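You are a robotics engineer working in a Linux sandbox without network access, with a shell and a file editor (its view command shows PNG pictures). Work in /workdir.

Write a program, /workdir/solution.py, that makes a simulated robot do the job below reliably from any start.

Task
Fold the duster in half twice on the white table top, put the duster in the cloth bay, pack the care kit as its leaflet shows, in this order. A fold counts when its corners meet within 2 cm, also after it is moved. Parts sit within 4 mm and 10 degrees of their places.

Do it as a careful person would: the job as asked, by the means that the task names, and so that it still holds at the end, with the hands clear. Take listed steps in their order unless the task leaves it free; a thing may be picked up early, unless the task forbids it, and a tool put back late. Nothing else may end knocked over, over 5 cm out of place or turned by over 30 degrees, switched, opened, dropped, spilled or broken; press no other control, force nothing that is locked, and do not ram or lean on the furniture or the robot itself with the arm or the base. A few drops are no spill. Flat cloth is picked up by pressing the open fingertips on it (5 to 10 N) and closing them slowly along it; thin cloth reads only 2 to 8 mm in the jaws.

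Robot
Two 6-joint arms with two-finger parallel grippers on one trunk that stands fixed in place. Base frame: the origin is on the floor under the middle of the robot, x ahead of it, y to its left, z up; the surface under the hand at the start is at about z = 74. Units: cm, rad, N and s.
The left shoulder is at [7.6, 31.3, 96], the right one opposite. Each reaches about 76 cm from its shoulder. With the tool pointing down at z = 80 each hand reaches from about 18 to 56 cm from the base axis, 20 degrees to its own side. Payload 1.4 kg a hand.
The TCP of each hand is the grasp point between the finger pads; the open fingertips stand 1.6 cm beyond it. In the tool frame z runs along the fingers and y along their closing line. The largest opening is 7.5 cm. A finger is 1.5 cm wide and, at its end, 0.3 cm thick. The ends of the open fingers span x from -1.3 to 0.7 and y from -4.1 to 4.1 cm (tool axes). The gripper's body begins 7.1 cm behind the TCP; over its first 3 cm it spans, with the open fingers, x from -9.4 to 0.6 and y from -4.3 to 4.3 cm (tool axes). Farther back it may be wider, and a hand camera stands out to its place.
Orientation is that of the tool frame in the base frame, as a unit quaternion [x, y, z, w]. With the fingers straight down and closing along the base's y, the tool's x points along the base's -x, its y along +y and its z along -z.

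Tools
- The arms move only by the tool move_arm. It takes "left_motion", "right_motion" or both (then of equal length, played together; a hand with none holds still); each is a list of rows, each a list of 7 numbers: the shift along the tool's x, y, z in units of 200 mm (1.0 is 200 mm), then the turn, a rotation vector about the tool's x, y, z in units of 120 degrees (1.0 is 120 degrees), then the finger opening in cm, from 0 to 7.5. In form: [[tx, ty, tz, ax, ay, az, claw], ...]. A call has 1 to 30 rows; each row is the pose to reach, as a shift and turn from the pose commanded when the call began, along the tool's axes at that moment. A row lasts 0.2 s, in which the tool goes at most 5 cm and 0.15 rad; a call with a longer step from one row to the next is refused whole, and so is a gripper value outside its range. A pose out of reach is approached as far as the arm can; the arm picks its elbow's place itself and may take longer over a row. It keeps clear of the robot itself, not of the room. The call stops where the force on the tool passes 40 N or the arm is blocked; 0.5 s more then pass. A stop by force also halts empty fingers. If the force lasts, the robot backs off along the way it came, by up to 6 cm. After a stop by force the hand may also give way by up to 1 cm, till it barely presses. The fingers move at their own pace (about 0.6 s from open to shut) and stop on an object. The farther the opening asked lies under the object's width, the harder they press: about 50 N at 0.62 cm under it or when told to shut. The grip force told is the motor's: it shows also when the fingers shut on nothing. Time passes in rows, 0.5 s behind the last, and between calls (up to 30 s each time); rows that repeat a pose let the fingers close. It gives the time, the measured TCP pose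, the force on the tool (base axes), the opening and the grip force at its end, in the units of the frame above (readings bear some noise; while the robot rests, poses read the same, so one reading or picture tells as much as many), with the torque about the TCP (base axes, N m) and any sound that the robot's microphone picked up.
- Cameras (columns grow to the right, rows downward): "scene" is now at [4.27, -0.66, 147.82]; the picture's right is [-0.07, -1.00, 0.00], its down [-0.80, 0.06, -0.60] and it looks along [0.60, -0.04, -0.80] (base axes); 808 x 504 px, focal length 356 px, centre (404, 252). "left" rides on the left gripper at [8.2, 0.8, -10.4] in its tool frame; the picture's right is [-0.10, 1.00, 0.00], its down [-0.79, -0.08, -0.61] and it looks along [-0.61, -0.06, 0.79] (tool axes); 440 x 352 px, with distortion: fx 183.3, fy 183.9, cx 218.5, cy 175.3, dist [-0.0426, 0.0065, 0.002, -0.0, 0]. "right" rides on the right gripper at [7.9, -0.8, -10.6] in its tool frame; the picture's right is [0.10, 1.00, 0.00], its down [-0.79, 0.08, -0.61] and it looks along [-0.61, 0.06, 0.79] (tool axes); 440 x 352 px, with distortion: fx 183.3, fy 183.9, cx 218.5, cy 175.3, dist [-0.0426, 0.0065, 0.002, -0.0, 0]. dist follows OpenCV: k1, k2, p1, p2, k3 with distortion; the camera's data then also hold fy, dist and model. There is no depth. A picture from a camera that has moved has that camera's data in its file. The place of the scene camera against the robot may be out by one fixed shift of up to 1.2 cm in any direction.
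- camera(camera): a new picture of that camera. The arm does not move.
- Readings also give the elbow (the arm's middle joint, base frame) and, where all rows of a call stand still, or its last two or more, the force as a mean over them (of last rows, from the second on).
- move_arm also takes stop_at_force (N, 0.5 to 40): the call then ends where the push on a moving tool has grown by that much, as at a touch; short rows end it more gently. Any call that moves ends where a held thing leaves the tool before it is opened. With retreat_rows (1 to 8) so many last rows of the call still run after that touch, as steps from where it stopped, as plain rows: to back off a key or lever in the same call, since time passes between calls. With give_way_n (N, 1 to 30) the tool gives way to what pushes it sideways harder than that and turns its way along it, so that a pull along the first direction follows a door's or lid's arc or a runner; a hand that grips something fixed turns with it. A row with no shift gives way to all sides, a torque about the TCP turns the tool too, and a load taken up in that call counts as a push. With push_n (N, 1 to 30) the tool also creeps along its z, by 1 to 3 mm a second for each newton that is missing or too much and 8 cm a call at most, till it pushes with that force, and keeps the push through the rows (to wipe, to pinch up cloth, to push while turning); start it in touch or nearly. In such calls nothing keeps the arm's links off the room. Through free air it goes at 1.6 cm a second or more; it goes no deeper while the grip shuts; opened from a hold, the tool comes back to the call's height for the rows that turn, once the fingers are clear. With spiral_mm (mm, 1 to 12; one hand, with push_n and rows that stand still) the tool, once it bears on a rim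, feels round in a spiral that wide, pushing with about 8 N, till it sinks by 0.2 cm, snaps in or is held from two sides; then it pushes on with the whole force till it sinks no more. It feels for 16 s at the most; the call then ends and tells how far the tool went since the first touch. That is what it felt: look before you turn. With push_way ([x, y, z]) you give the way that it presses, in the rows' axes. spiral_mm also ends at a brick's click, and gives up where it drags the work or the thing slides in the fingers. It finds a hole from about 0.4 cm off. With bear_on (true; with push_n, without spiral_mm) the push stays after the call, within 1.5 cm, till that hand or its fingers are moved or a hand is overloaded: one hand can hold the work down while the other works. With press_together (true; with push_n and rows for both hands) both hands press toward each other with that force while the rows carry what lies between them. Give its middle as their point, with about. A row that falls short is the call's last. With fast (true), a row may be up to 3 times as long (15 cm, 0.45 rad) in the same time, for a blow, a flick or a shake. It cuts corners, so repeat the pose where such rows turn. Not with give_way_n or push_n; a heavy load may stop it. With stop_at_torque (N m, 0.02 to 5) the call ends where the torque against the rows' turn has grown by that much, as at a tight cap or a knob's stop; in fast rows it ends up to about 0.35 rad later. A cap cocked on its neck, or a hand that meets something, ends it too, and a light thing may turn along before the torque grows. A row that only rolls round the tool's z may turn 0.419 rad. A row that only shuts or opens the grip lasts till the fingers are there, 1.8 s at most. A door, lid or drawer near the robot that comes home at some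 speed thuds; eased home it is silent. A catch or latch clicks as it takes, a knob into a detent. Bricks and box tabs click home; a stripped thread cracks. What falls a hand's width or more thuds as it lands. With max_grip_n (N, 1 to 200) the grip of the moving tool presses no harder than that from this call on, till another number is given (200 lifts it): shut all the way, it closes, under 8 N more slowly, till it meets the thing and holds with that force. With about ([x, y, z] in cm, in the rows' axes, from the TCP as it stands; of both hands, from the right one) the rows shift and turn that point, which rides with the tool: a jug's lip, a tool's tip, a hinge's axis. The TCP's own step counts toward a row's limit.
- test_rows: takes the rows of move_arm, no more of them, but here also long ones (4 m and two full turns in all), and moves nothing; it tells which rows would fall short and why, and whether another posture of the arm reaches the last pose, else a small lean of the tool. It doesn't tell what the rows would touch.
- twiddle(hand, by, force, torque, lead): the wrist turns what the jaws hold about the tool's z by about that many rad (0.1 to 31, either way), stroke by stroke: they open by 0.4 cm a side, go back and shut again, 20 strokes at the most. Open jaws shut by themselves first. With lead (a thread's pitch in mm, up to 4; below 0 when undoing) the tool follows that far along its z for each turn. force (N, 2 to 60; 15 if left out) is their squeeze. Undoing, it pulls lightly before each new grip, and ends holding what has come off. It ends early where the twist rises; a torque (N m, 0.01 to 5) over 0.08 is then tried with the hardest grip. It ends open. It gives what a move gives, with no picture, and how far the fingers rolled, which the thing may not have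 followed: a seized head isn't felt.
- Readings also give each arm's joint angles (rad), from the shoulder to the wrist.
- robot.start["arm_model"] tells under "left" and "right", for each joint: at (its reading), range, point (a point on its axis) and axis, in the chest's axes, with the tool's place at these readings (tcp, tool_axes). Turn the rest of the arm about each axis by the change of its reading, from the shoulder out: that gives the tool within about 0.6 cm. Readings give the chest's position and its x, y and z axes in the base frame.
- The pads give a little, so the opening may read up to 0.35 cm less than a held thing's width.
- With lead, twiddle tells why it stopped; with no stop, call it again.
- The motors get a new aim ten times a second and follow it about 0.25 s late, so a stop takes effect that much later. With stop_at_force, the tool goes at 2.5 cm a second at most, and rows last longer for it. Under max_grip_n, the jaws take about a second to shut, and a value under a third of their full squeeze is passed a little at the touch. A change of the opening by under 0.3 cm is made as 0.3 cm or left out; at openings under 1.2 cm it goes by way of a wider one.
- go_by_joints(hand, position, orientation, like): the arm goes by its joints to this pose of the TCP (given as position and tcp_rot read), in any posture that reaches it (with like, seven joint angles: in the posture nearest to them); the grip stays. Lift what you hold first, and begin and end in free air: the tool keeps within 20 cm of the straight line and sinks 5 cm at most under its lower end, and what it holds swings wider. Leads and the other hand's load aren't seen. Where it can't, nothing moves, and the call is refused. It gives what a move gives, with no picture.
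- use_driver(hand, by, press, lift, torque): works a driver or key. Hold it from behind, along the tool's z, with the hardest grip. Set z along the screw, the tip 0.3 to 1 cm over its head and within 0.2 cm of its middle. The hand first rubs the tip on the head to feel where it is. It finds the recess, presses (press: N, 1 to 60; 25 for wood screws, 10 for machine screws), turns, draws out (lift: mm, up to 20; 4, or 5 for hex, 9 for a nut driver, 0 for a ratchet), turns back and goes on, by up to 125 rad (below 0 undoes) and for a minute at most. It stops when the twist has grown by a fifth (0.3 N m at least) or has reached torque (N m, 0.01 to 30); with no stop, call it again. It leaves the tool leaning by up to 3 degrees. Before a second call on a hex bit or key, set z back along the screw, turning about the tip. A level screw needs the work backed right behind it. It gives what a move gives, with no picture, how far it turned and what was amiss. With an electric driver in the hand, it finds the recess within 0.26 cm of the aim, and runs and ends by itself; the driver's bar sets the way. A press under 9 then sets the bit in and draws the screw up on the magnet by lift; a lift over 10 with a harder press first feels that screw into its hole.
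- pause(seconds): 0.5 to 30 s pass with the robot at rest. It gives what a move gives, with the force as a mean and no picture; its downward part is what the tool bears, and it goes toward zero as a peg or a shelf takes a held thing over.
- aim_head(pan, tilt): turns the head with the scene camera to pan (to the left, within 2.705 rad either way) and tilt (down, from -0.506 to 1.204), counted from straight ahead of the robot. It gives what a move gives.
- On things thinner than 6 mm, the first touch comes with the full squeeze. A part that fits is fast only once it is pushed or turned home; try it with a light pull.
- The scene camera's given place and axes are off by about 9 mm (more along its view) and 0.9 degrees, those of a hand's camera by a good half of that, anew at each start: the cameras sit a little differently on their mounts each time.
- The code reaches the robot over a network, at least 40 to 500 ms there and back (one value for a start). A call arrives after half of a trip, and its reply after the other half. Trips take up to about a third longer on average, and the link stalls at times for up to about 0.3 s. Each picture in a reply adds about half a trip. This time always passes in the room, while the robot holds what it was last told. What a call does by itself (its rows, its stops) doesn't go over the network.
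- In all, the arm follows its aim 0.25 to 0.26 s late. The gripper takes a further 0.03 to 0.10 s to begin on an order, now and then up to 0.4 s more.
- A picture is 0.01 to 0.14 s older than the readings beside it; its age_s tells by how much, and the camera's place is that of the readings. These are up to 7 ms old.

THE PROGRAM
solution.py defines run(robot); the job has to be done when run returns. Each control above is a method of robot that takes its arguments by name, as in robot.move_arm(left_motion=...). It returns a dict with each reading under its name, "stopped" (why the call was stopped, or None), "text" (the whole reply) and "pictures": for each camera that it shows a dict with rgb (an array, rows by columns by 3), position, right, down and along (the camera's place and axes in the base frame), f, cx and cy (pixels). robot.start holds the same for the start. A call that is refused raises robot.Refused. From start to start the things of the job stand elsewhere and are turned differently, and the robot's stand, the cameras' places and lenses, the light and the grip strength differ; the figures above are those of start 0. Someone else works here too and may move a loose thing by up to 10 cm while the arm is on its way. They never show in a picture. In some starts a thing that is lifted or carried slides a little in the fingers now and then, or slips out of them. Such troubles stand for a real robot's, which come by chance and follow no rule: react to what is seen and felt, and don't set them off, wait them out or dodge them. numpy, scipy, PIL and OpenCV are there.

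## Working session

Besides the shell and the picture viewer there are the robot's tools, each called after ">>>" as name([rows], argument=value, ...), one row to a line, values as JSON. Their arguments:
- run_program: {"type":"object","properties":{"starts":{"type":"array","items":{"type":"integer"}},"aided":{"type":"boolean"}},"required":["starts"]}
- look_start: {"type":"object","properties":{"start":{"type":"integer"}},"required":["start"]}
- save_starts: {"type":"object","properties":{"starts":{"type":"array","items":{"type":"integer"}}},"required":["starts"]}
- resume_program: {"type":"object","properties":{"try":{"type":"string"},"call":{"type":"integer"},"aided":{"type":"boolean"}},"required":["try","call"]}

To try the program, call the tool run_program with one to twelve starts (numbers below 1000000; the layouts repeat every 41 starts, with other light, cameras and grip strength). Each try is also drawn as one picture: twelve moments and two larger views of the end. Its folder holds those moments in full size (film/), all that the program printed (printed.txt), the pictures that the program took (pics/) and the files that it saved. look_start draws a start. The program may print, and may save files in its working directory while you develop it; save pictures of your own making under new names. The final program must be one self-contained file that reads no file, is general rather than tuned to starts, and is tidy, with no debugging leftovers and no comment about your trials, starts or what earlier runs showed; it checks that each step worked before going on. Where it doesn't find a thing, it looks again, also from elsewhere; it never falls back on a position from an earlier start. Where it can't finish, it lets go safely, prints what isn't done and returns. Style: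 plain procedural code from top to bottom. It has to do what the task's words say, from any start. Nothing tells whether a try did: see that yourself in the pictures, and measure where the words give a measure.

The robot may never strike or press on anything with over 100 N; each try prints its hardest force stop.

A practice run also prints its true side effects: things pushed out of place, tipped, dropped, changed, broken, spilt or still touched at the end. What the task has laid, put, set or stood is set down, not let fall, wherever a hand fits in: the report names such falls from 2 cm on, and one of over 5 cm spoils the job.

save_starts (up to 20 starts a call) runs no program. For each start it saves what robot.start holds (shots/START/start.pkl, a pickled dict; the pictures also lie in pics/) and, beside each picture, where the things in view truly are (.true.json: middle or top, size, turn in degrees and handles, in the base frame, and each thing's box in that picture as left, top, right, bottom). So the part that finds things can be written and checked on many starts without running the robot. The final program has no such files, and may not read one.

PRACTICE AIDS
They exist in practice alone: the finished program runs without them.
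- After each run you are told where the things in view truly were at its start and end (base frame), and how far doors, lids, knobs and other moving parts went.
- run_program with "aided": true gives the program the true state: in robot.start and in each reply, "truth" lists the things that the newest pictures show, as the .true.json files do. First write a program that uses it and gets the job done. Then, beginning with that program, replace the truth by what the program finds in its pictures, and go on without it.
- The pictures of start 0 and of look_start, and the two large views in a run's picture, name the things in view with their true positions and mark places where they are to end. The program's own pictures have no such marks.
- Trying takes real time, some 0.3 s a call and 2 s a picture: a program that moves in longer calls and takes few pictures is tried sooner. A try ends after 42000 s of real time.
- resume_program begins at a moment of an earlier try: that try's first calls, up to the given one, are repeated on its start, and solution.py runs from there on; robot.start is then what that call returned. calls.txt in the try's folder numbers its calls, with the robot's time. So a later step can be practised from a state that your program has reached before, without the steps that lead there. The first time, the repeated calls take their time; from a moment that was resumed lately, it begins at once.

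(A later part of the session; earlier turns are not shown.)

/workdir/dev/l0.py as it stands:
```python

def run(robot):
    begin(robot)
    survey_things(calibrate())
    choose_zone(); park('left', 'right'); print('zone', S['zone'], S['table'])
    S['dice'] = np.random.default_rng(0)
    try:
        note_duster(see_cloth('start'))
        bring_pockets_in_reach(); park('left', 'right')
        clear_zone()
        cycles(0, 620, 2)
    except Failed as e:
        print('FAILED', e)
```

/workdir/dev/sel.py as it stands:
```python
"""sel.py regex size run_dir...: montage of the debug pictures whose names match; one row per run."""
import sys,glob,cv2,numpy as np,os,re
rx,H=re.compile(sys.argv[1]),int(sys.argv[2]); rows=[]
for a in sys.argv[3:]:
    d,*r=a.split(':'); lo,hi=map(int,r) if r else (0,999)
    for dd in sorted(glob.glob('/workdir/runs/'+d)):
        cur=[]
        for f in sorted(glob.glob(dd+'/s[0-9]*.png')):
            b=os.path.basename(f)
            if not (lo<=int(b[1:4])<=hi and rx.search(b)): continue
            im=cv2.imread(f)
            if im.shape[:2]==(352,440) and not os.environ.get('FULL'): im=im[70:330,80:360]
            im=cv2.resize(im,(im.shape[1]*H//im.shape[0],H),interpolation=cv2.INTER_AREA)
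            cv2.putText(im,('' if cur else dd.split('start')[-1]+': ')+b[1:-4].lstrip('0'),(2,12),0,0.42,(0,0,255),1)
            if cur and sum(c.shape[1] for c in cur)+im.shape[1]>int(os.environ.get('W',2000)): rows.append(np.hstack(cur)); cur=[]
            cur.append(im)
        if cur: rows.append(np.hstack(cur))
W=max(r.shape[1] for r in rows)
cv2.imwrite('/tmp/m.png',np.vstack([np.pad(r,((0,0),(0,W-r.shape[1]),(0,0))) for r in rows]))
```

View /tmp/m.png

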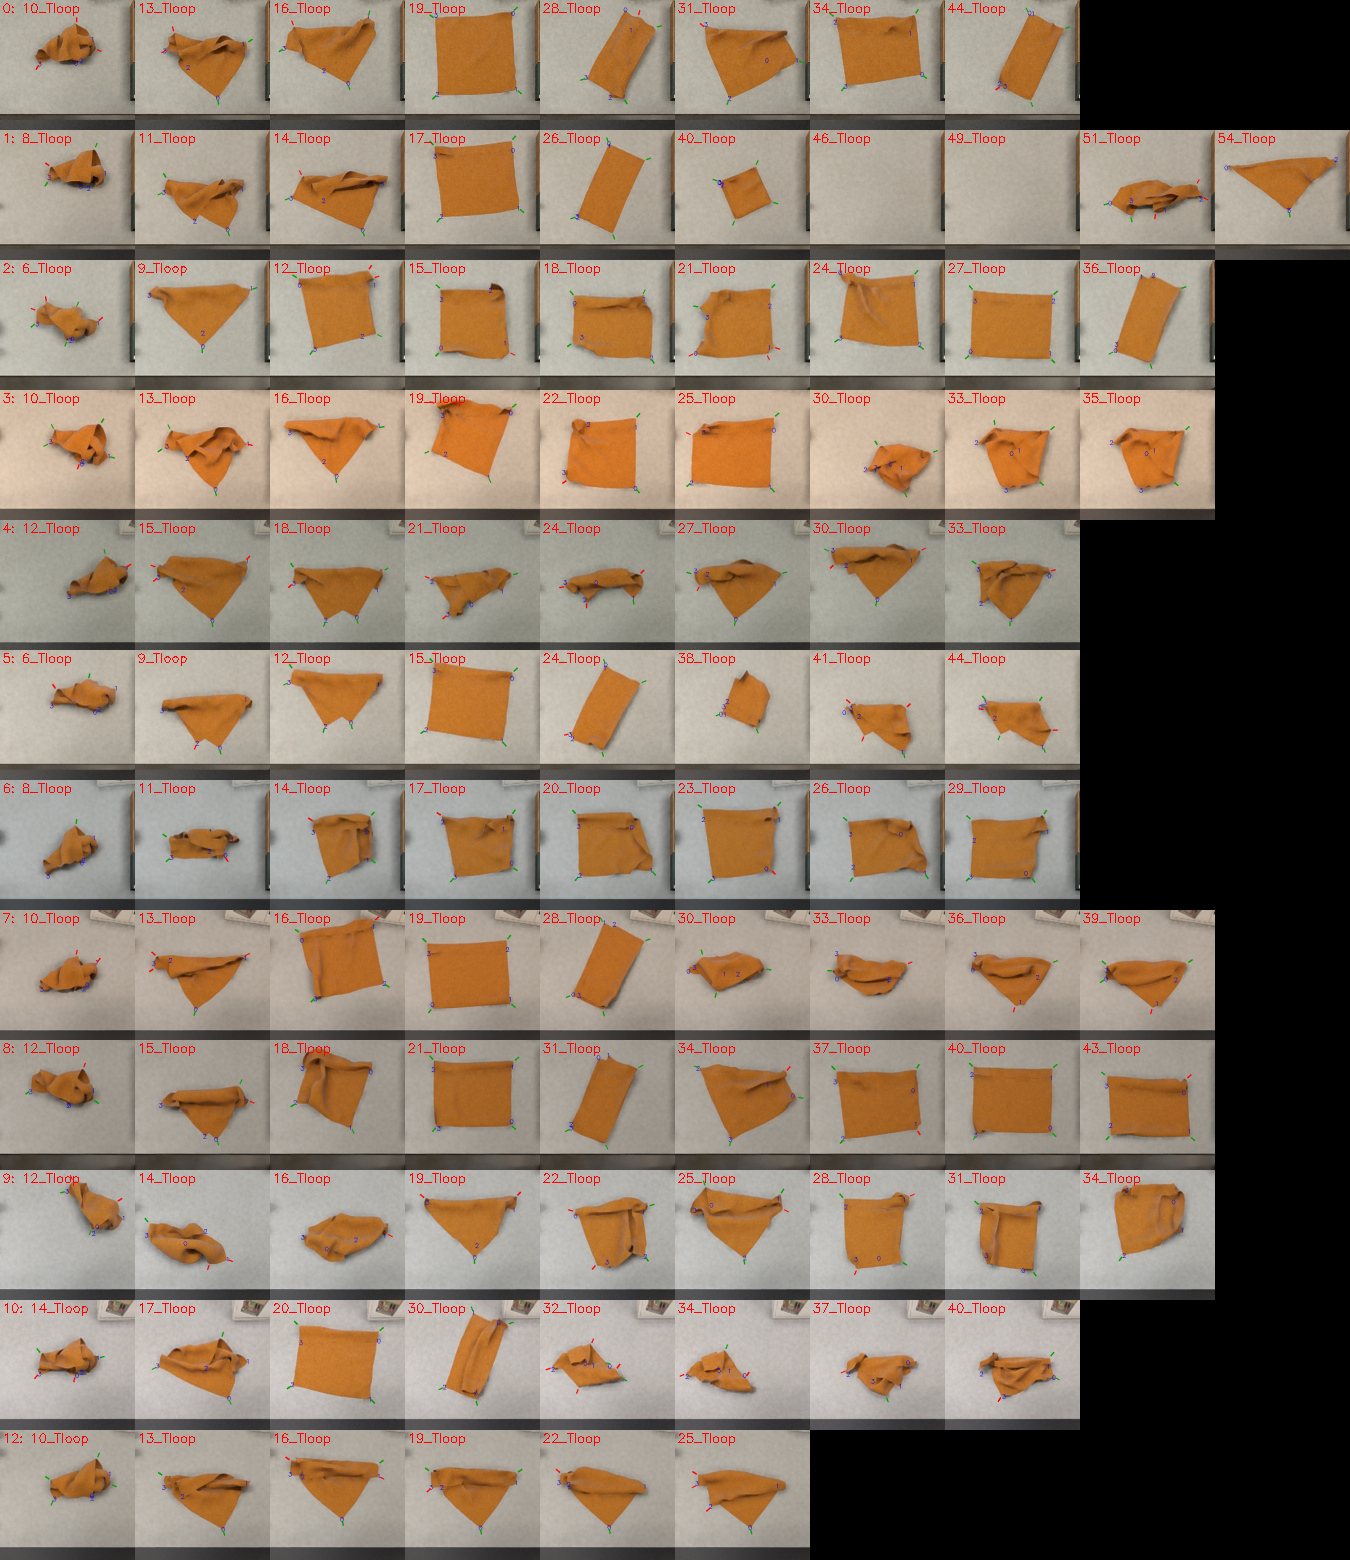

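```bash
cd /workdir
W=1800 python3 dev/sel.py '(hang|down|free)' 190 073_start0:19:28 073_start1:17:26 073_start2:27:36 073_start5:15:24 073_start7:19:28 073_start8:21:31 073_start10:20:30; for s in 0 1 2 5 7 8 10; do echo == $s; awk '/EDGE [0-9]+ \{/{f=1} f{print} /is_strip/{if(f)exit}' runs/073_start$s/log.txt | grep -E "pinch|span|hang|down|free|corner|PLAY" | awk '!/hang|down|free/ || !seen[$1 $2]++' | sed 's/array//g; s/, /,/g; s/  */ /g' | cut -c1-165; done
```

```text
== 0
 432.2 corner left 0.82 [28.35 12.64] [-0.1 0.2] 0.00 (2,([-0. ,-0.1]))
 432.2 corner right 0.73 [ 30.15 -16.37] [-0.2 -0.3] 0.06 (1,([0.2,0.3]))
 454.5 pinch left [42.55 11.49] down [-0.31 0.21 0.11] got [-0.12 0.33 0.1 ] gap 0.2 (2,([-13.5, 0.8]))
 456.9 span 25.52 25.72 [[0.2,-0.4,-1.0],[0.3,0.2,-0.6]]
 457.9 span 26.22 26.04 [[1.4,-0.4,0.2],[0.0,-0.3,0.1]]
 458.9 span 26.92 26.21 [[1.4,-1.6,-0.3],[0.4,2.1,0.4]]
 458.9 hang ([[45.9,-17.8,77.4],[44.1,-14.5,77.1],[34.8,12.0,81.1],[42.7,11.1,74.8]],0.19,90.8) [3.8,28.4,10.1,29.2,32.0,25.7] 0.2 tip [42.65 11.86 89.46]
 468.9 down ([[59.2,-7.1,74.5],[51.7,-9.0,74.1],[27.1,-1.0,74.1],[34.2,7.8,74.1]],0.49,77.2) [7.7,25.9,11.3,29.1,32.7,24.3] 0.16 tip [27.96 -4.91 76.2 ]
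 473.1 free ([[59.2,-6.9,74.4],[51.7,-9.0,74.1],[26.9,-1.2,74.1],[34.1,7.7,74.1]],0.5,76.7) [7.8,26.0,11.4,29.0,32.8,24.3] 2.03 tip [25.55 -9.07 79.56]
== 1
 398.4 corner left 0.82 [31.55 6.25] [0. 0.] 0.00 (2,([-0.2, 0.3]))
 398.4 corner right 0.79 [ 34.69 -22.05] [-0.2 -0.7] 0.00 (1,([0.1,0.7]))
 415.2 pinch left [45.91 6.38] down [-0.06 0.09 0.36] got [0.07 0.07 0.35] gap 0.2 (3,([8.8,1.6]))
 417.8 span 25.55 25.70 [[-2.1,0.6,-2.3],[-1.3,-0.5,-0.9]]
 419.0 span 26.25 26.14 [[1.4,-0.9,1.0],[-2.2,-0.3,-1.0]]
 420.0 span 26.95 26.62 [[3.7,-2.4,1.3],[0.1,-0.3,-0.2]]
 421.0 span 27.65 26.82 [[1.5,-3.7,0.3],[0.8,0.8,0.4]]
 421.0 hang ([[49.2,-20.7,76.2],[47.6,-20.1,76.7],[44.8,8.3,76.8],[47.0,8.3,77.3]],0.07,91.4) [1.8,28.5,2.3,29.1,29.3,28.4] 0.2 tip [45.99 6.99 89.94]
 431.3 down ([[58.2,-5.3,74.2],[57.3,-5.6,74.1],[31.0,5.9,74.1],[31.2,6.2,74.8]],0.49,77.9) [1.0,28.7,0.8,29.4,29.4,28.7] 0.2 tip [27.81 -5.65 76.6 ]
 435.7 free ([[58.0,-5.5,74.2],[57.2,-5.7,74.1],[30.9,6.1,74.1],[31.1,6.4,74.7]],0.52,74.7) [0.8,28.8,0.7,29.4,29.5,28.8] 2.02 tip [25.44 -9.17 80.34]
== 2
 599.0 corner left 0.75 [33.77 9.67] [-1.4 0.3] 0.06 (0,([ 2.2,-0.2]))
 599.0 corner right 0.81 [ 32.25 -19.61] [ 0.1 -0.4] 0.00 (1,([1.7,0.3]))
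 613.5 pinch left [46.55 7.64] down [-0.18 0.15 0.1 ] got [0. 0.09 0.09] gap 0.2 (3,([7.1,0.2]))
 615.9 span 26.55 26.48 [[2.6,-2.2,-0.3],[-2.4,-1.0,-2.2]]
 616.7 span 27.25 26.87 [[-0.5,-0.9,0.4],[-0.4,0.0,-0.5]]
 617.5 span 27.95 27.37 [[1.3,-2.0,1.2],[2.1,1.5,0.3]]
 618.2 span 28.65 27.54 [[4.4,-4.0,0.3],[0.6,1.7,0.7]]
 618.2 hang ([[46.6,10.2,76.9],[48.5,-18.4,76.1],[47.6,-21.0,79.3],[47.4,7.8,76.6]],0.1,91.3) [28.7,4.2,28.9,2.5,31.3,26.2] 0.2 tip [46.61 8.05 89.78]
 628.0 down ([[34.7,6.4,74.1],[62.1,-3.2,75.2],[62.5,-7.6,75.1],[37.1,6.0,74.2]],0.51,77.7) [29.1,4.4,28.8,2.4,31.1,26.7] 0.2 tip [32.54 -5.47 76.2 ]
 631.4 free ([[34.8,6.4,74.1],[62.1,-3.2,75.1],[62.5,-7.6,75.1],[37.2,6.1,74.2]],0.53,75.8) [29.0,4.4,28.8,2.4,31.1,26.6] 2.0 tip [29.94 -9.01 79.76]
== 5
 384.5 corner left 0.81 [33.78 10.08] [-0.1 0.3] 0.00 (2,([-0.1,-0.1]))
 384.5 corner right 0.74 [ 29.7 -17.9] [-0.6 -0.3] 0.06 (1,([0.4,0.3]))
 402.6 pinch left [47.58 6.77] down [-0.07 0.1 0.07] got [ 0.38 -0.05 0.04] gap 0.18 (3,([8. ,0.5]))
 404.9 span 25.36 25.16 [[-0.6,-0.8,-1.1],[1.5,0.6,0.1]]
 405.9 span 26.06 25.38 [[0.3,-0.8,0.3],[0.9,0.8,-0.7]]
 406.8 span 26.76 25.64 [[-2.9,0.1,-1.1],[2.4,3.0,1.1]]
 406.8 hang ([[45.7,-20.2,77.0],[44.1,-18.9,77.2],[46.6,9.1,77.2],[51.2,7.4,78.0]],0.13,91.1) [2.1,28.1,5.0,28.2,29.3,27.3] 0.17 tip [47.65 6.89 90.03]
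 417.5 down ([[57.9,-5.8,74.4],[56.5,-5.7,74.2],[30.0,5.7,74.1],[31.5,6.5,74.2]],0.47,77.3) [1.4,28.8,1.7,29.1,30.2,27.8] 0.17 tip [28.28 -5.21 76.08]
 421.6 free ([[57.4,-6.2,74.3],[56.1,-5.9,74.2],[30.0,6.1,74.1],[31.6,7.0,74.2]],0.5,76.1) [1.3,28.7,1.8,29.0,30.0,27.7] 2.04 tip [25.56 -9.14 79.54]
== 7
 446.6 corner left 0.80 [26.91 9.29] [-0.4 0.3] 0.00 (0,([ 1.4,-0.1]))
 446.6 corner right 0.81 [ 28.69 -19.24] [-0.3 -0.4] 0.00 (1,([1.5,0.3]))
 462.8 pinch left [40.87 9.07] down [-0.15 0.17 -0.05] got [-0.03 0.07 -0.07] gap 0.17 (3,([6.5,1.8]))
 465.0 span 26.19 26.08 [[-3.0,1.5,-1.3],[-2.0,-0.6,-1.8]]
 465.8 span 26.89 26.32 [[0.8,-1.5,0.0],[0.6,0.8,0.4]]
 466.6 span 27.59 26.62 [[0.8,-1.9,0.3],[0.6,1.5,0.6]]
 466.6 hang ([[40.5,10.2,74.9],[44.3,-18.3,75.3],[44.6,-19.0,78.7],[40.9,9.7,78.1]],0.11,91.1) [28.8,3.5,28.9,3.3,29.7,28.3] 0.17 tip [40.96 9.24 89.35]
 476.6 PLAY None ["left hand out of reach,approached as far as the arm can: row 18 (row 18: the arm would meet the robot's body; short by 1.0 cm and 0.017 rad)"]
 477.4 PLAY None ["left hand out of reach,approached as far as the arm can: row 1 (row 1: the arm would meet the robot's body; short by 1.4 cm and 0.0 rad)"]
 477.4 down ([[31.5,7.4,74.1],[58.3,-4.2,74.1],[57.7,-8.0,74.1],[31.2,5.0,74.3]],0.51,76.9) [29.2,3.8,29.5,2.4,30.4,28.6] 0.17 tip [27.81 -4.6 76.08]
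 481.0 free ([[31.6,7.4,74.1],[58.4,-4.2,74.2],[57.7,-7.9,74.1],[31.4,5.1,74.3]],0.54,77.0) [29.2,3.8,29.3,2.3,30.3,28.6] 2.01 tip [25.45 -8.3 79.47]
== 8
 396.4 corner left 0.71 [35.72 6.21] [-0.4 -0.1] 0.00 (3,([-0.6,-0.6]))
 396.4 corner right 0.80 [ 36.32 -21.05] [-0.2 -0.1] 0.00 (0,([ 1.1,-0.2]))
 417.0 pinch left [49.62 4.87] down [-0.13 0.15 -0.08] got [ 0.26 -0. -0.08] gap 0.0 (2,([7.5,2.1]))
 418.2 corner left 0.64 [35.72 6.21] [ 1.5 -1. ] 0.18 (3,([ 0.1,-0.1]))
 430.7 pinch left [51.52 3.97] down [-0.08 0.12 -0.08] got [ 0.23 -0.1 -0.1 ] gap 0.18 (2,([8.1,2. ]))
 433.0 span 23.49 23.75 [[3.1,-1.6,-0.1],[-1.6,-0.5,-2.1]]
 433.8 span 24.19 24.04 [[2.2,-0.7,1.2],[0.8,-0.3,-0.3]]
 434.6 span 24.89 24.49 [[2.1,-0.9,0.3],[1.6,1.0,0.4]]
 435.4 span 25.59 24.80 [[3.7,-2.0,0.8],[-0.8,0.7,-0.6]]
 435.4 hang ([[50.1,-20.3,75.6],[53.4,-21.4,79.9],[54.3,6.3,77.3],[50.9,7.3,76.7]],0.11,91.1) [5.5,27.8,3.6,27.6,27.0,29.0] 0.18 tip [51.62 4.67 89.69]
 445.2 down ([[61.3,-3.7,74.1],[62.0,-7.8,74.9],[36.5,6.5,75.9],[35.2,6.6,75.0]],0.49,77.0) [4.2,29.3,1.6,28.1,26.9,30.4] 0.18 tip [32.74 -5.55 75.74]
 447.6 PLAY None ["left hand out of reach,approached as far as the arm can: row 8 (row 8: the arm would meet the robot's body; short by 0.6 cm and 0.0 rad)"]
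 447.6 free ([[61.3,-3.7,74.1],[62.1,-7.3,74.8],[36.5,6.5,75.9],[35.2,6.5,75.0]],0.52,76.3) [3.8,29.1,1.6,28.0,26.9,30.2] 2.05 tip [31.97 -6.62 76.41]
== 10
 650.6 corner left 0.81 [31.6 11.14] [-0.1 0.7] 0.00 (2,([ 0. ,-0.4]))
 650.6 corner right 0.74 [ 26.72 -17.32] [-0.6 0.2] -0.12 (1,([ 0.2,-0.3]))
 669.8 pinch left [45.35 8.04] down [-0.19 0.04 -0.26] got [ 0.19 -0.01 -0.35] gap 0.0 (3,([ 2.8,-0.6]))
 671.5 corner left 0.80 [31.6 11.14] [1.1 0.7] 0.00 (2,([ 0.1,-0.3]))
 689.2 pinch left [46.55 8.04] down [-0.13 0.12 -0.29] got [ 0.4 0.02 -0.31] gap 0.16 (3,([ 0.6,-1.4]))
 692.1 span 25.87 26.00 [[-2.7,1.8,-0.3],[-0.7,-0.5,-0.9]]
 693.4 span 26.57 26.23 [[4.1,-2.2,0.3],[-1.6,0.3,-0.8]]
 694.6 span 27.27 26.79 [[1.5,-0.4,-0.2],[0.6,0.6,-1.2]]
 695.9 span 27.97 27.09 [[1.8,-2.1,0.0],[0.2,0.2,-1.0]]
 695.9 hang ([[46.0,-18.6,87.0],[38.7,-18.9,76.4],[45.2,9.6,77.3],[46.0,7.1,91.0]],0.23,91.4) [12.9,29.2,13.9,26.0,29.8,30.7] 0.16 tip [46.86 8.57 89.59]
 708.0 PLAY None ["left hand out of reach,approached as far as the arm can: row 18 (row 18: the arm would meet the robot's body; short by 0.7 cm and 0.017 rad)"]
 709.2 PLAY None ["left hand out of reach,approached as far as the arm can: row 1 (row 1: the arm would meet the robot's body; short by 1.3 cm and 0.017 rad)"]
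 709.2 down ([[54.3,-14.8,77.2],[57.9,-5.8,74.1],[30.6,5.3,74.1],[27.8,-6.1,77.6]],0.44,78.1) [10.2,29.5,12.2,27.9,31.2,30.3] 0.16 tip [27.37 -4.82 76.23]
 714.5 free ([[54.4,-14.9,75.9],[58.1,-5.6,74.1],[30.6,5.1,74.1],[28.4,-6.6,76.1]],0.48,77.8) [10.2,29.5,12.1,27.3,31.1,29.8] 2.04 tip [25.25 -8.58 79.75]
```

View /tmp/m.png

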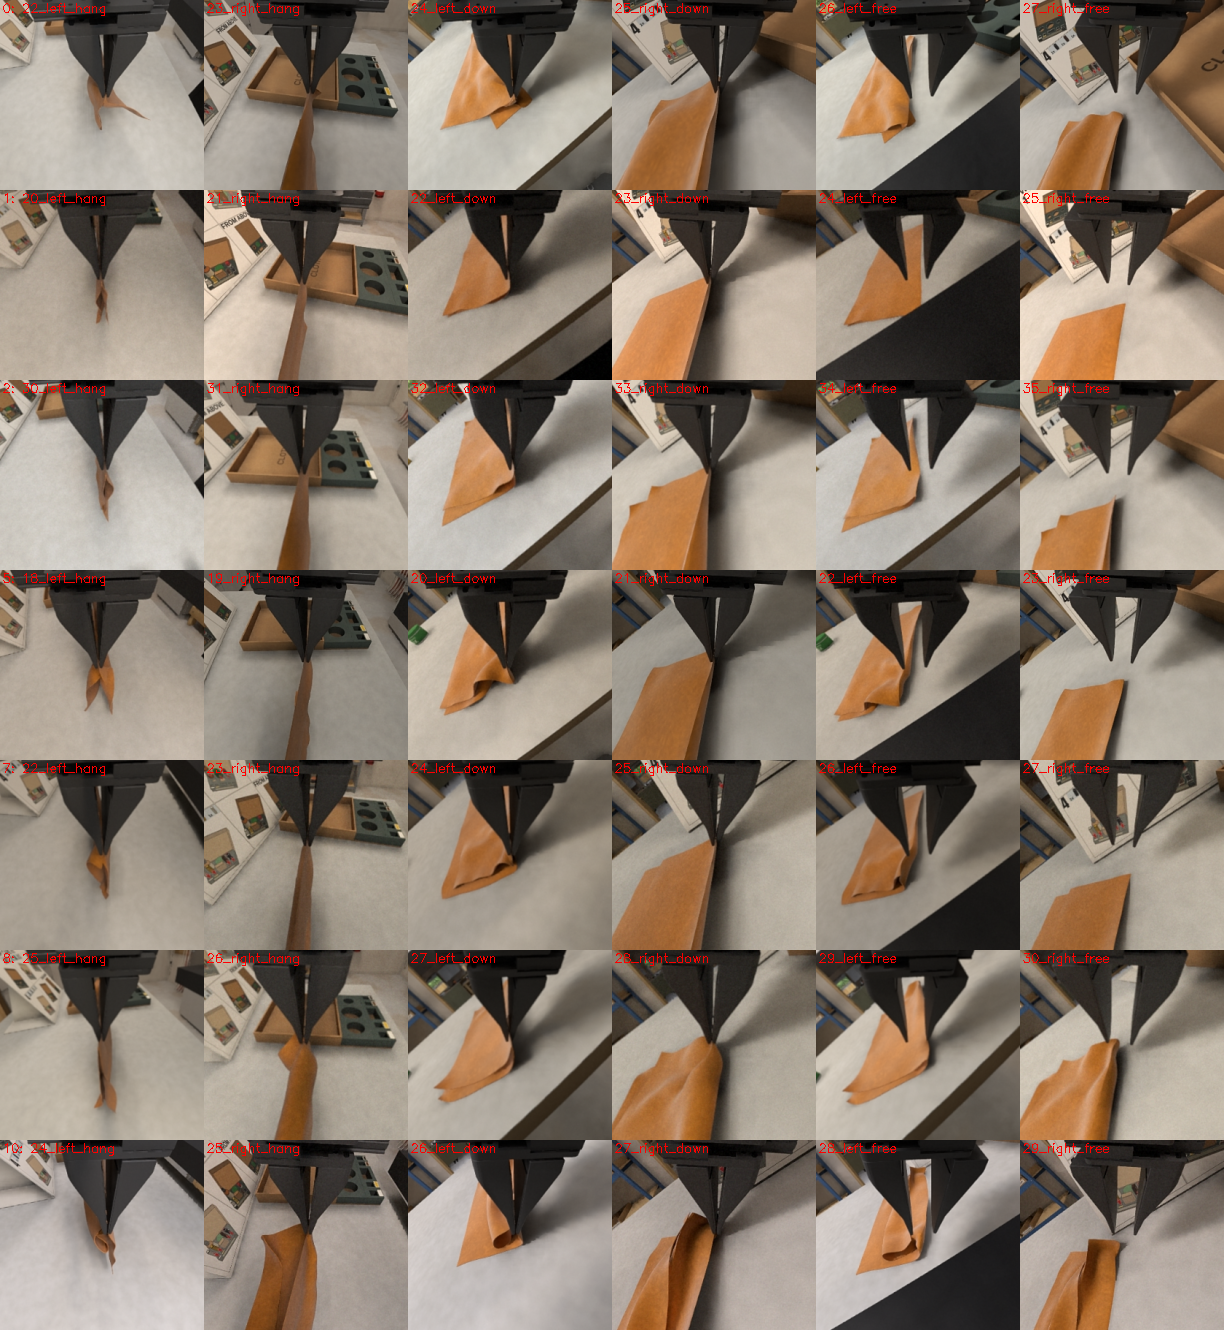

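```bash
cd /workdir; W=2000 python3 dev/sel.py 'T(hold|trail|laid)' 140 073_start2 073_start3 073_start4 073_start6 073_start7:28:99 073_start9 073_start12; for s in 4 6 9 12; do echo == $s; grep -E "HOLD|pinch|taut" runs/073_start$s/log.txt | sed -E 's/array//g; s/, /,/g; s/  */ /g; s/down.*gap/gap/; s/\(\[\[.*//' | cut -c1-90 | tr '\n' '|' | cut -c1-1700; echo; done
```

```text
== 4
 191.9 HOLD 12.2 3| 215.1 pinch left [37.1 -9.3] gap 0.24 (3,([-1.3, 0.6]))| 239.1 pinch right [ 42.31 -26.39] gap 0.24 (1,([ 3. ,-2.4]))| 248.7 taut at 31.0 0.24 0.24 [(3,([ 11.8,-15.1])),(0,([13.8,-0.1]))] | 272.6 HOLD 19.9 3| 307.4 pinch left [43.62 7. ] gap 0.24 (3,([-1.8, 2.1]))| 341.9 pinch right [ 40.91 -18.82] gap 0.24 (1,([ 7.9,-3.7]))| 347.2 taut at 29.2 0.24 0.24 [(2,([14. ,-6.9])),(0,([ 2.6,12.6]))] | 375.7 HOLD 26.7 3| 402.1 pinch left [28.72 -3.62] gap 0.2 (2,([-2.9, 0.2]))| 431.7 pinch right [ 42.53 -21.41] gap 0.16 (1,([-6.5, 1.1]))| 439.1 taut at 28.3 0.2 0.16 [(2,([ 3.1,-10.7])),(0,([2.9,8.1]))] | 462.4 HOLD 20.3 3| 494.1 pinch left [29.94 -0.16] gap 0.88 (3,([-1.3, 1.2]))| 521.4 pinch right [ 41.92 -18.67] gap 0.24 (1,([-5.9, 1.4]))| 529.3 taut at 30.0 0.88 0.24 [(3,([ 4.9,-5.3])),(1,([12.5, 4.6]))] | 567.2 HOLD 22.5 3| 589.8 pinch left [38.6 5.55] gap 0.28 (3,([2.7,2.5]))| 613.2 pinch right [ 36.92 -15.67] gap 0.2 (1,([-2.2, 1.1]))| 621.2 taut at 28.7 0.28 0.2 [(2,([ 8.8,-5.5])),(1,([10.4, 6.8]))] | 644.1 HOLD 24.7 3| 672.3 pinch left [42.49 8.45] gap 0.28 (3,([2.7,1.5]))| 694.7 pinch right [ 42.65 -18.31] gap 0.2 (1,([-2.2, 0. ]))| 700.9 taut at 31.2 0.28 0.2 [(0,([ 2.7,-13.2])),(1,([16.5, 4.1]))] | 731.7 HOLD 22.6 3| 763.1 pinch left [49.81 7.96] gap 0.24 (3,([2.5,1.4]))| 786.9 pinch right [36.47 -6.35] gap 0.2 (0,([-2.5,-0.1]))| 794.9 taut at 24.7 0.24 0.2 [(0,([ 10.1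,-12.5])),(0,([ 9.8,12.2]))] | 818.0 HOLD 13.2 3| 846.4 pinch left [45.2 3.32] gap 0.28 (3,([0.8,1.6]))| 869.7 pinch right [ 43.79 -17.82] gap 0.16 (0,([-0.3,-1.7]))| 876.0 taut at 25.9 0.28 0.16 [(2,([ 9.,-0.])),(1,([ 3.1,13.7]))] |

== 6
 169.9 HOLD 8.7 3| 194.5 pinch left [31.7 6.14] gap 0.23 (3,([-3.3, 0.3]))| 217.8 pinch right [37.09 -7.58] gap 0.29 (0,([-3.9, 2.9]))| 223.2 taut at 19.0 0.23 0.29 [(3,([ 4.2,-1.4])),(0,([8.8,4.2]))] | 246.3 HOLD 34.3 5| 270.5 pinch left [37.17 9.91] gap 0.18 (3,([-2.1, 1.1]))| 296.4 pinch right [37.07 -6.48] gap 0.34 (0,([-1.1,-1.1]))| 303.0 taut at 19.5 0.18 0.34 [(3,([12.4, 1.5])),(0,([11.3, 1.2]))] | 325.8 HOLD 31.5 5| 347.5 pinch left [30.15 2.46] gap 0.2 (2,([-2.7,-0.3]))| 373.0 pinch right [36.03 -9.18] gap 0.2 (1,([-2.,-2.]))| 381.6 taut at 20.8 0.2 0.2 [(2,([ 5.7,-5.2])),(1,([10.1,-1. ]))] | 405.4 HOLD 38.9 5| 426.3 pinch left [30.33 4.39] gap 0.2 (3,([-2.5, 1. ]))| 454.0 pinch right [ 33.06 -12.45] gap 0.23 (0,([-1.7,-2.2]))| 460.2 taut at 19.4 0.2 0.23 [(3,([ 4.9,-2.6])),(0,([ 9.2,-4.5]))] | 487.9 HOLD 44.9 5| 512.9 pinch left [30.42 7.93] gap 0.2 (2,([-2.3, 1.7]))| 539.0 pinch right [ 32.55 -15.01] gap 0.25 (1,([-2.4,-0.7]))| 544.3 taut at 25.1 0.2 0.25 [(2,([ 5.7,-1.7])),(1,([ 5.8,-3.6]))] | 568.4 HOLD 32.3 5| 601.0 pinch left [29.8 8.75] gap 0.2 (3,([-2.8, 1.6]))| 624.5 pinch right [32.33 -8.54] gap 0.31 (0,([-2.8, 0.5]))| 629.3 taut at 17.7 0.2 0.31 [(3,([4.4,3.6])),(0,([6. ,1.4]))] | 652.0 HOLD 39.7 5| 682.9 pinch left [30.32 6.76] gap 0.2 (2,([0.9,1.4]))| 704.1 pinch right [ 31.64 -17.23] gap 0.0 (1,([-3.7, 2.1]))| 722.7 pinch right [ 31.64 -17.23] gap 0.16 (1,([-3.9, 1.6]))| 727.9 taut at 26.4 0.2 0.16 [(2,([ 7.9,-3.3])),(1,([ 4.2,-2.5]))] | 750.8 HOLD 33.9 5| 774.8 pinch left [30.29 12.85] gap 0.2 (3,([-2.8, 2. ]))|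 802.6 pinch right [29.9 -5.7] gap 0.25 (0,([-1.2, 0.8]))| 806.6 taut at 19.0 0.2 0.25 [(3,([5. ,5.9])),(0,([5.3,4.4]))] |

== 9
 223.3 pinch left [54.7 -9.59] gap 0.56 (3,([1.2,3. ]))| 243.6 HOLD 22.5 3| 271.9 pinch left [41.26 10.58] gap 0.16 (3,([-1.4, 2.3]))| 292.9 pinch right [ 31.13 -13.32] gap 0.22 (1,([-0.7,-2.3]))| 320.3 HOLD 20.4 3| 347.6 pinch left [38.74 2.73] gap 0.31 (3,([0.5,2.5]))| 368.3 pinch right [ 42.24 -22.55] gap 0.27 (1,([-1.8,-1.8]))| 374.4 taut at 31.6 0.31 0.25 [(0,([ 10.2,-11.2])),(1,([16.2,-1.9]))] | 390.7 HOLD 17.7 3| 422.3 pinch left [33.66 -8.07] gap 0.2 (2,([ 1.6,-1.4]))| 449.1 pinch right [ 49.54 -19.6 ] gap 0.23 (1,([-0.8,-2.6]))| 456.0 taut at 22.3 0.18 0.23 [(0,([ 7.8,-10.4])),(0,([ 8. ,11.9]))] | 479.6 HOLD 21.6 3| 506.6 pinch left [30.38 -4.8 ] gap 0.2 (3,([-0.6,-2.7]))| 537.3 pinch right [ 48.66 -19.33] gap 0.22 (1,([-1.3, 0.5]))| 546.5 taut at 34.1 0.2 0.22 [(3,([ 6.1,-12.9])),(2,([7.6,3.4]))] | 563.6 HOLD 37.9 5| 590.5 pinch left [33.97 -6.62] gap 0.2 (2,([-3.3,-2.1]))| 618.8 pinch right [ 50.16 -19.4 ] gap 0.2 (1,([ 3.4,-0.1]))| 625.1 taut at 22.5 0.2 0.2 [(2,([ 8.4,-9.9])),(2,([ 8.1,12.6]))] | 649.0 HOLD 10.0 3| 678.9 pinch left [50.59 3.03] gap 0.25 (2,([-0. , 0.8]))| 707.2 pinch right [ 52.17 -15.83] gap 1.08 (1,([2.6,0.9]))| 712.9 taut at 21.2 0.25 1.12 [(3,([10. ,-0.2])),(0,([ 6.8,10.5]))] | 741.2 HOLD 32.1 5| 773.9 pinch left [31.27 0.28] gap 0.41 (3,([1. ,1.5]))| 796.3 pinch right [ 28.78 -12.52] gap 0.22 (0,([-2.8, 2.3]))| 800.6 taut at 14.2 0.41 0.22 [(3,([7.6,2.9])),(0,([2.5,3.4]))] | 816.9 HOLD 35.2 5| 838.7 pinch left [34.94 0.61] gap 0.2 (2,([-2.8,-0.1]))| 866.9 pinch right [ 42.24 -15.71] gap 0.23 (1,([-1.9,-3.7]))| 872.3 taut at 20.6 0.2 0.23 [(2,([9.4,0.2])),(1,([16.6,-2.2]))] |

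== 12
 215.8 HOLD 17.8 3| 241.3 pinch left [39.78 -3.54] gap 0.31 (3,([-1.5,-0. ]))| 267.7 pinch right [ 43.64 -20.15] gap 0.25 (1,([ 3.9,-2. ]))| 276.7 taut at 26.5 0.29 0.25 [(3,([14.9,-6.8])),(2,([12.4, 7.9]))] | 301.9 HOLD 17.2 3| 342.3 pinch left [44.39 4.94] gap 0.29 (3,([-1.9, 1.7]))| 374.3 pinch right [ 43.28 -21.57] gap 0.05 (1,([-0.8,-1. ]))| 401.0 pinch right [ 43.28 -21.57] gap 0.16 (1,([ 0.5,-2.5]))| 408.2 taut at 32.2 0.29 0.16 [(2,([17.,-7.])),(0,([2.9,9.3]))] | 426.1 HOLD 21.6 3| 466.6 pinch left [50.08 7.77] gap 0.29 (3,([-2.7, 2.3]))| 511.3 pinch right [ 48.88 -19.61] gap 0.22 (1,([-2.3,-1.7]))| 517.7 taut at 30.0 0.27 0.22 [(0,([ 7.2,-16.1])),(0,([ 6.9,13.9]))] | 543.6 HOLD 22.7 3| 584.9 pinch left [43.59 5.77] gap 0.29 (2,([-2. ,-1.4]))| 617.4 pinch right [ 45.75 -20.88] gap 0.18 (1,([-1.9,-0.6]))| 623.7 taut at 28.9 0.29 0.18 [(0,([ 4.1,-15.8])),(0,([ 4.1,13.1]))] | 650.0 HOLD 19.6 3| 683.4 pinch left [43.83 7.51] gap 1.06 (2,([ 0.4,-0.5]))| 714.5 pinch right [ 41.44 -18.48] gap 0.27 (1,([ 0.6,-1.8]))| 720.6 taut at 29.3 1.06 0.27 [(0,([ 3.9,-14.5])),(0,([ 3.7,14.7]))] | 751.7 HOLD 34.0 5| 778.4 pinch left [30.38 -8.81] gap 0.2 (0,([-2.7,-2.4]))| 807.7 pinch right [ 43.45 -20.54] gap 0.0 (1,([-2.6, 1.1]))| 829.4 pinch right [ 43.45 -20.54] gap 0.0 (1,([-3.3, 1. ]))| 852.3 pinch right [ 43.45 -20.54] gap 0.0 (1,([-3.1, 1. ]))|
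```

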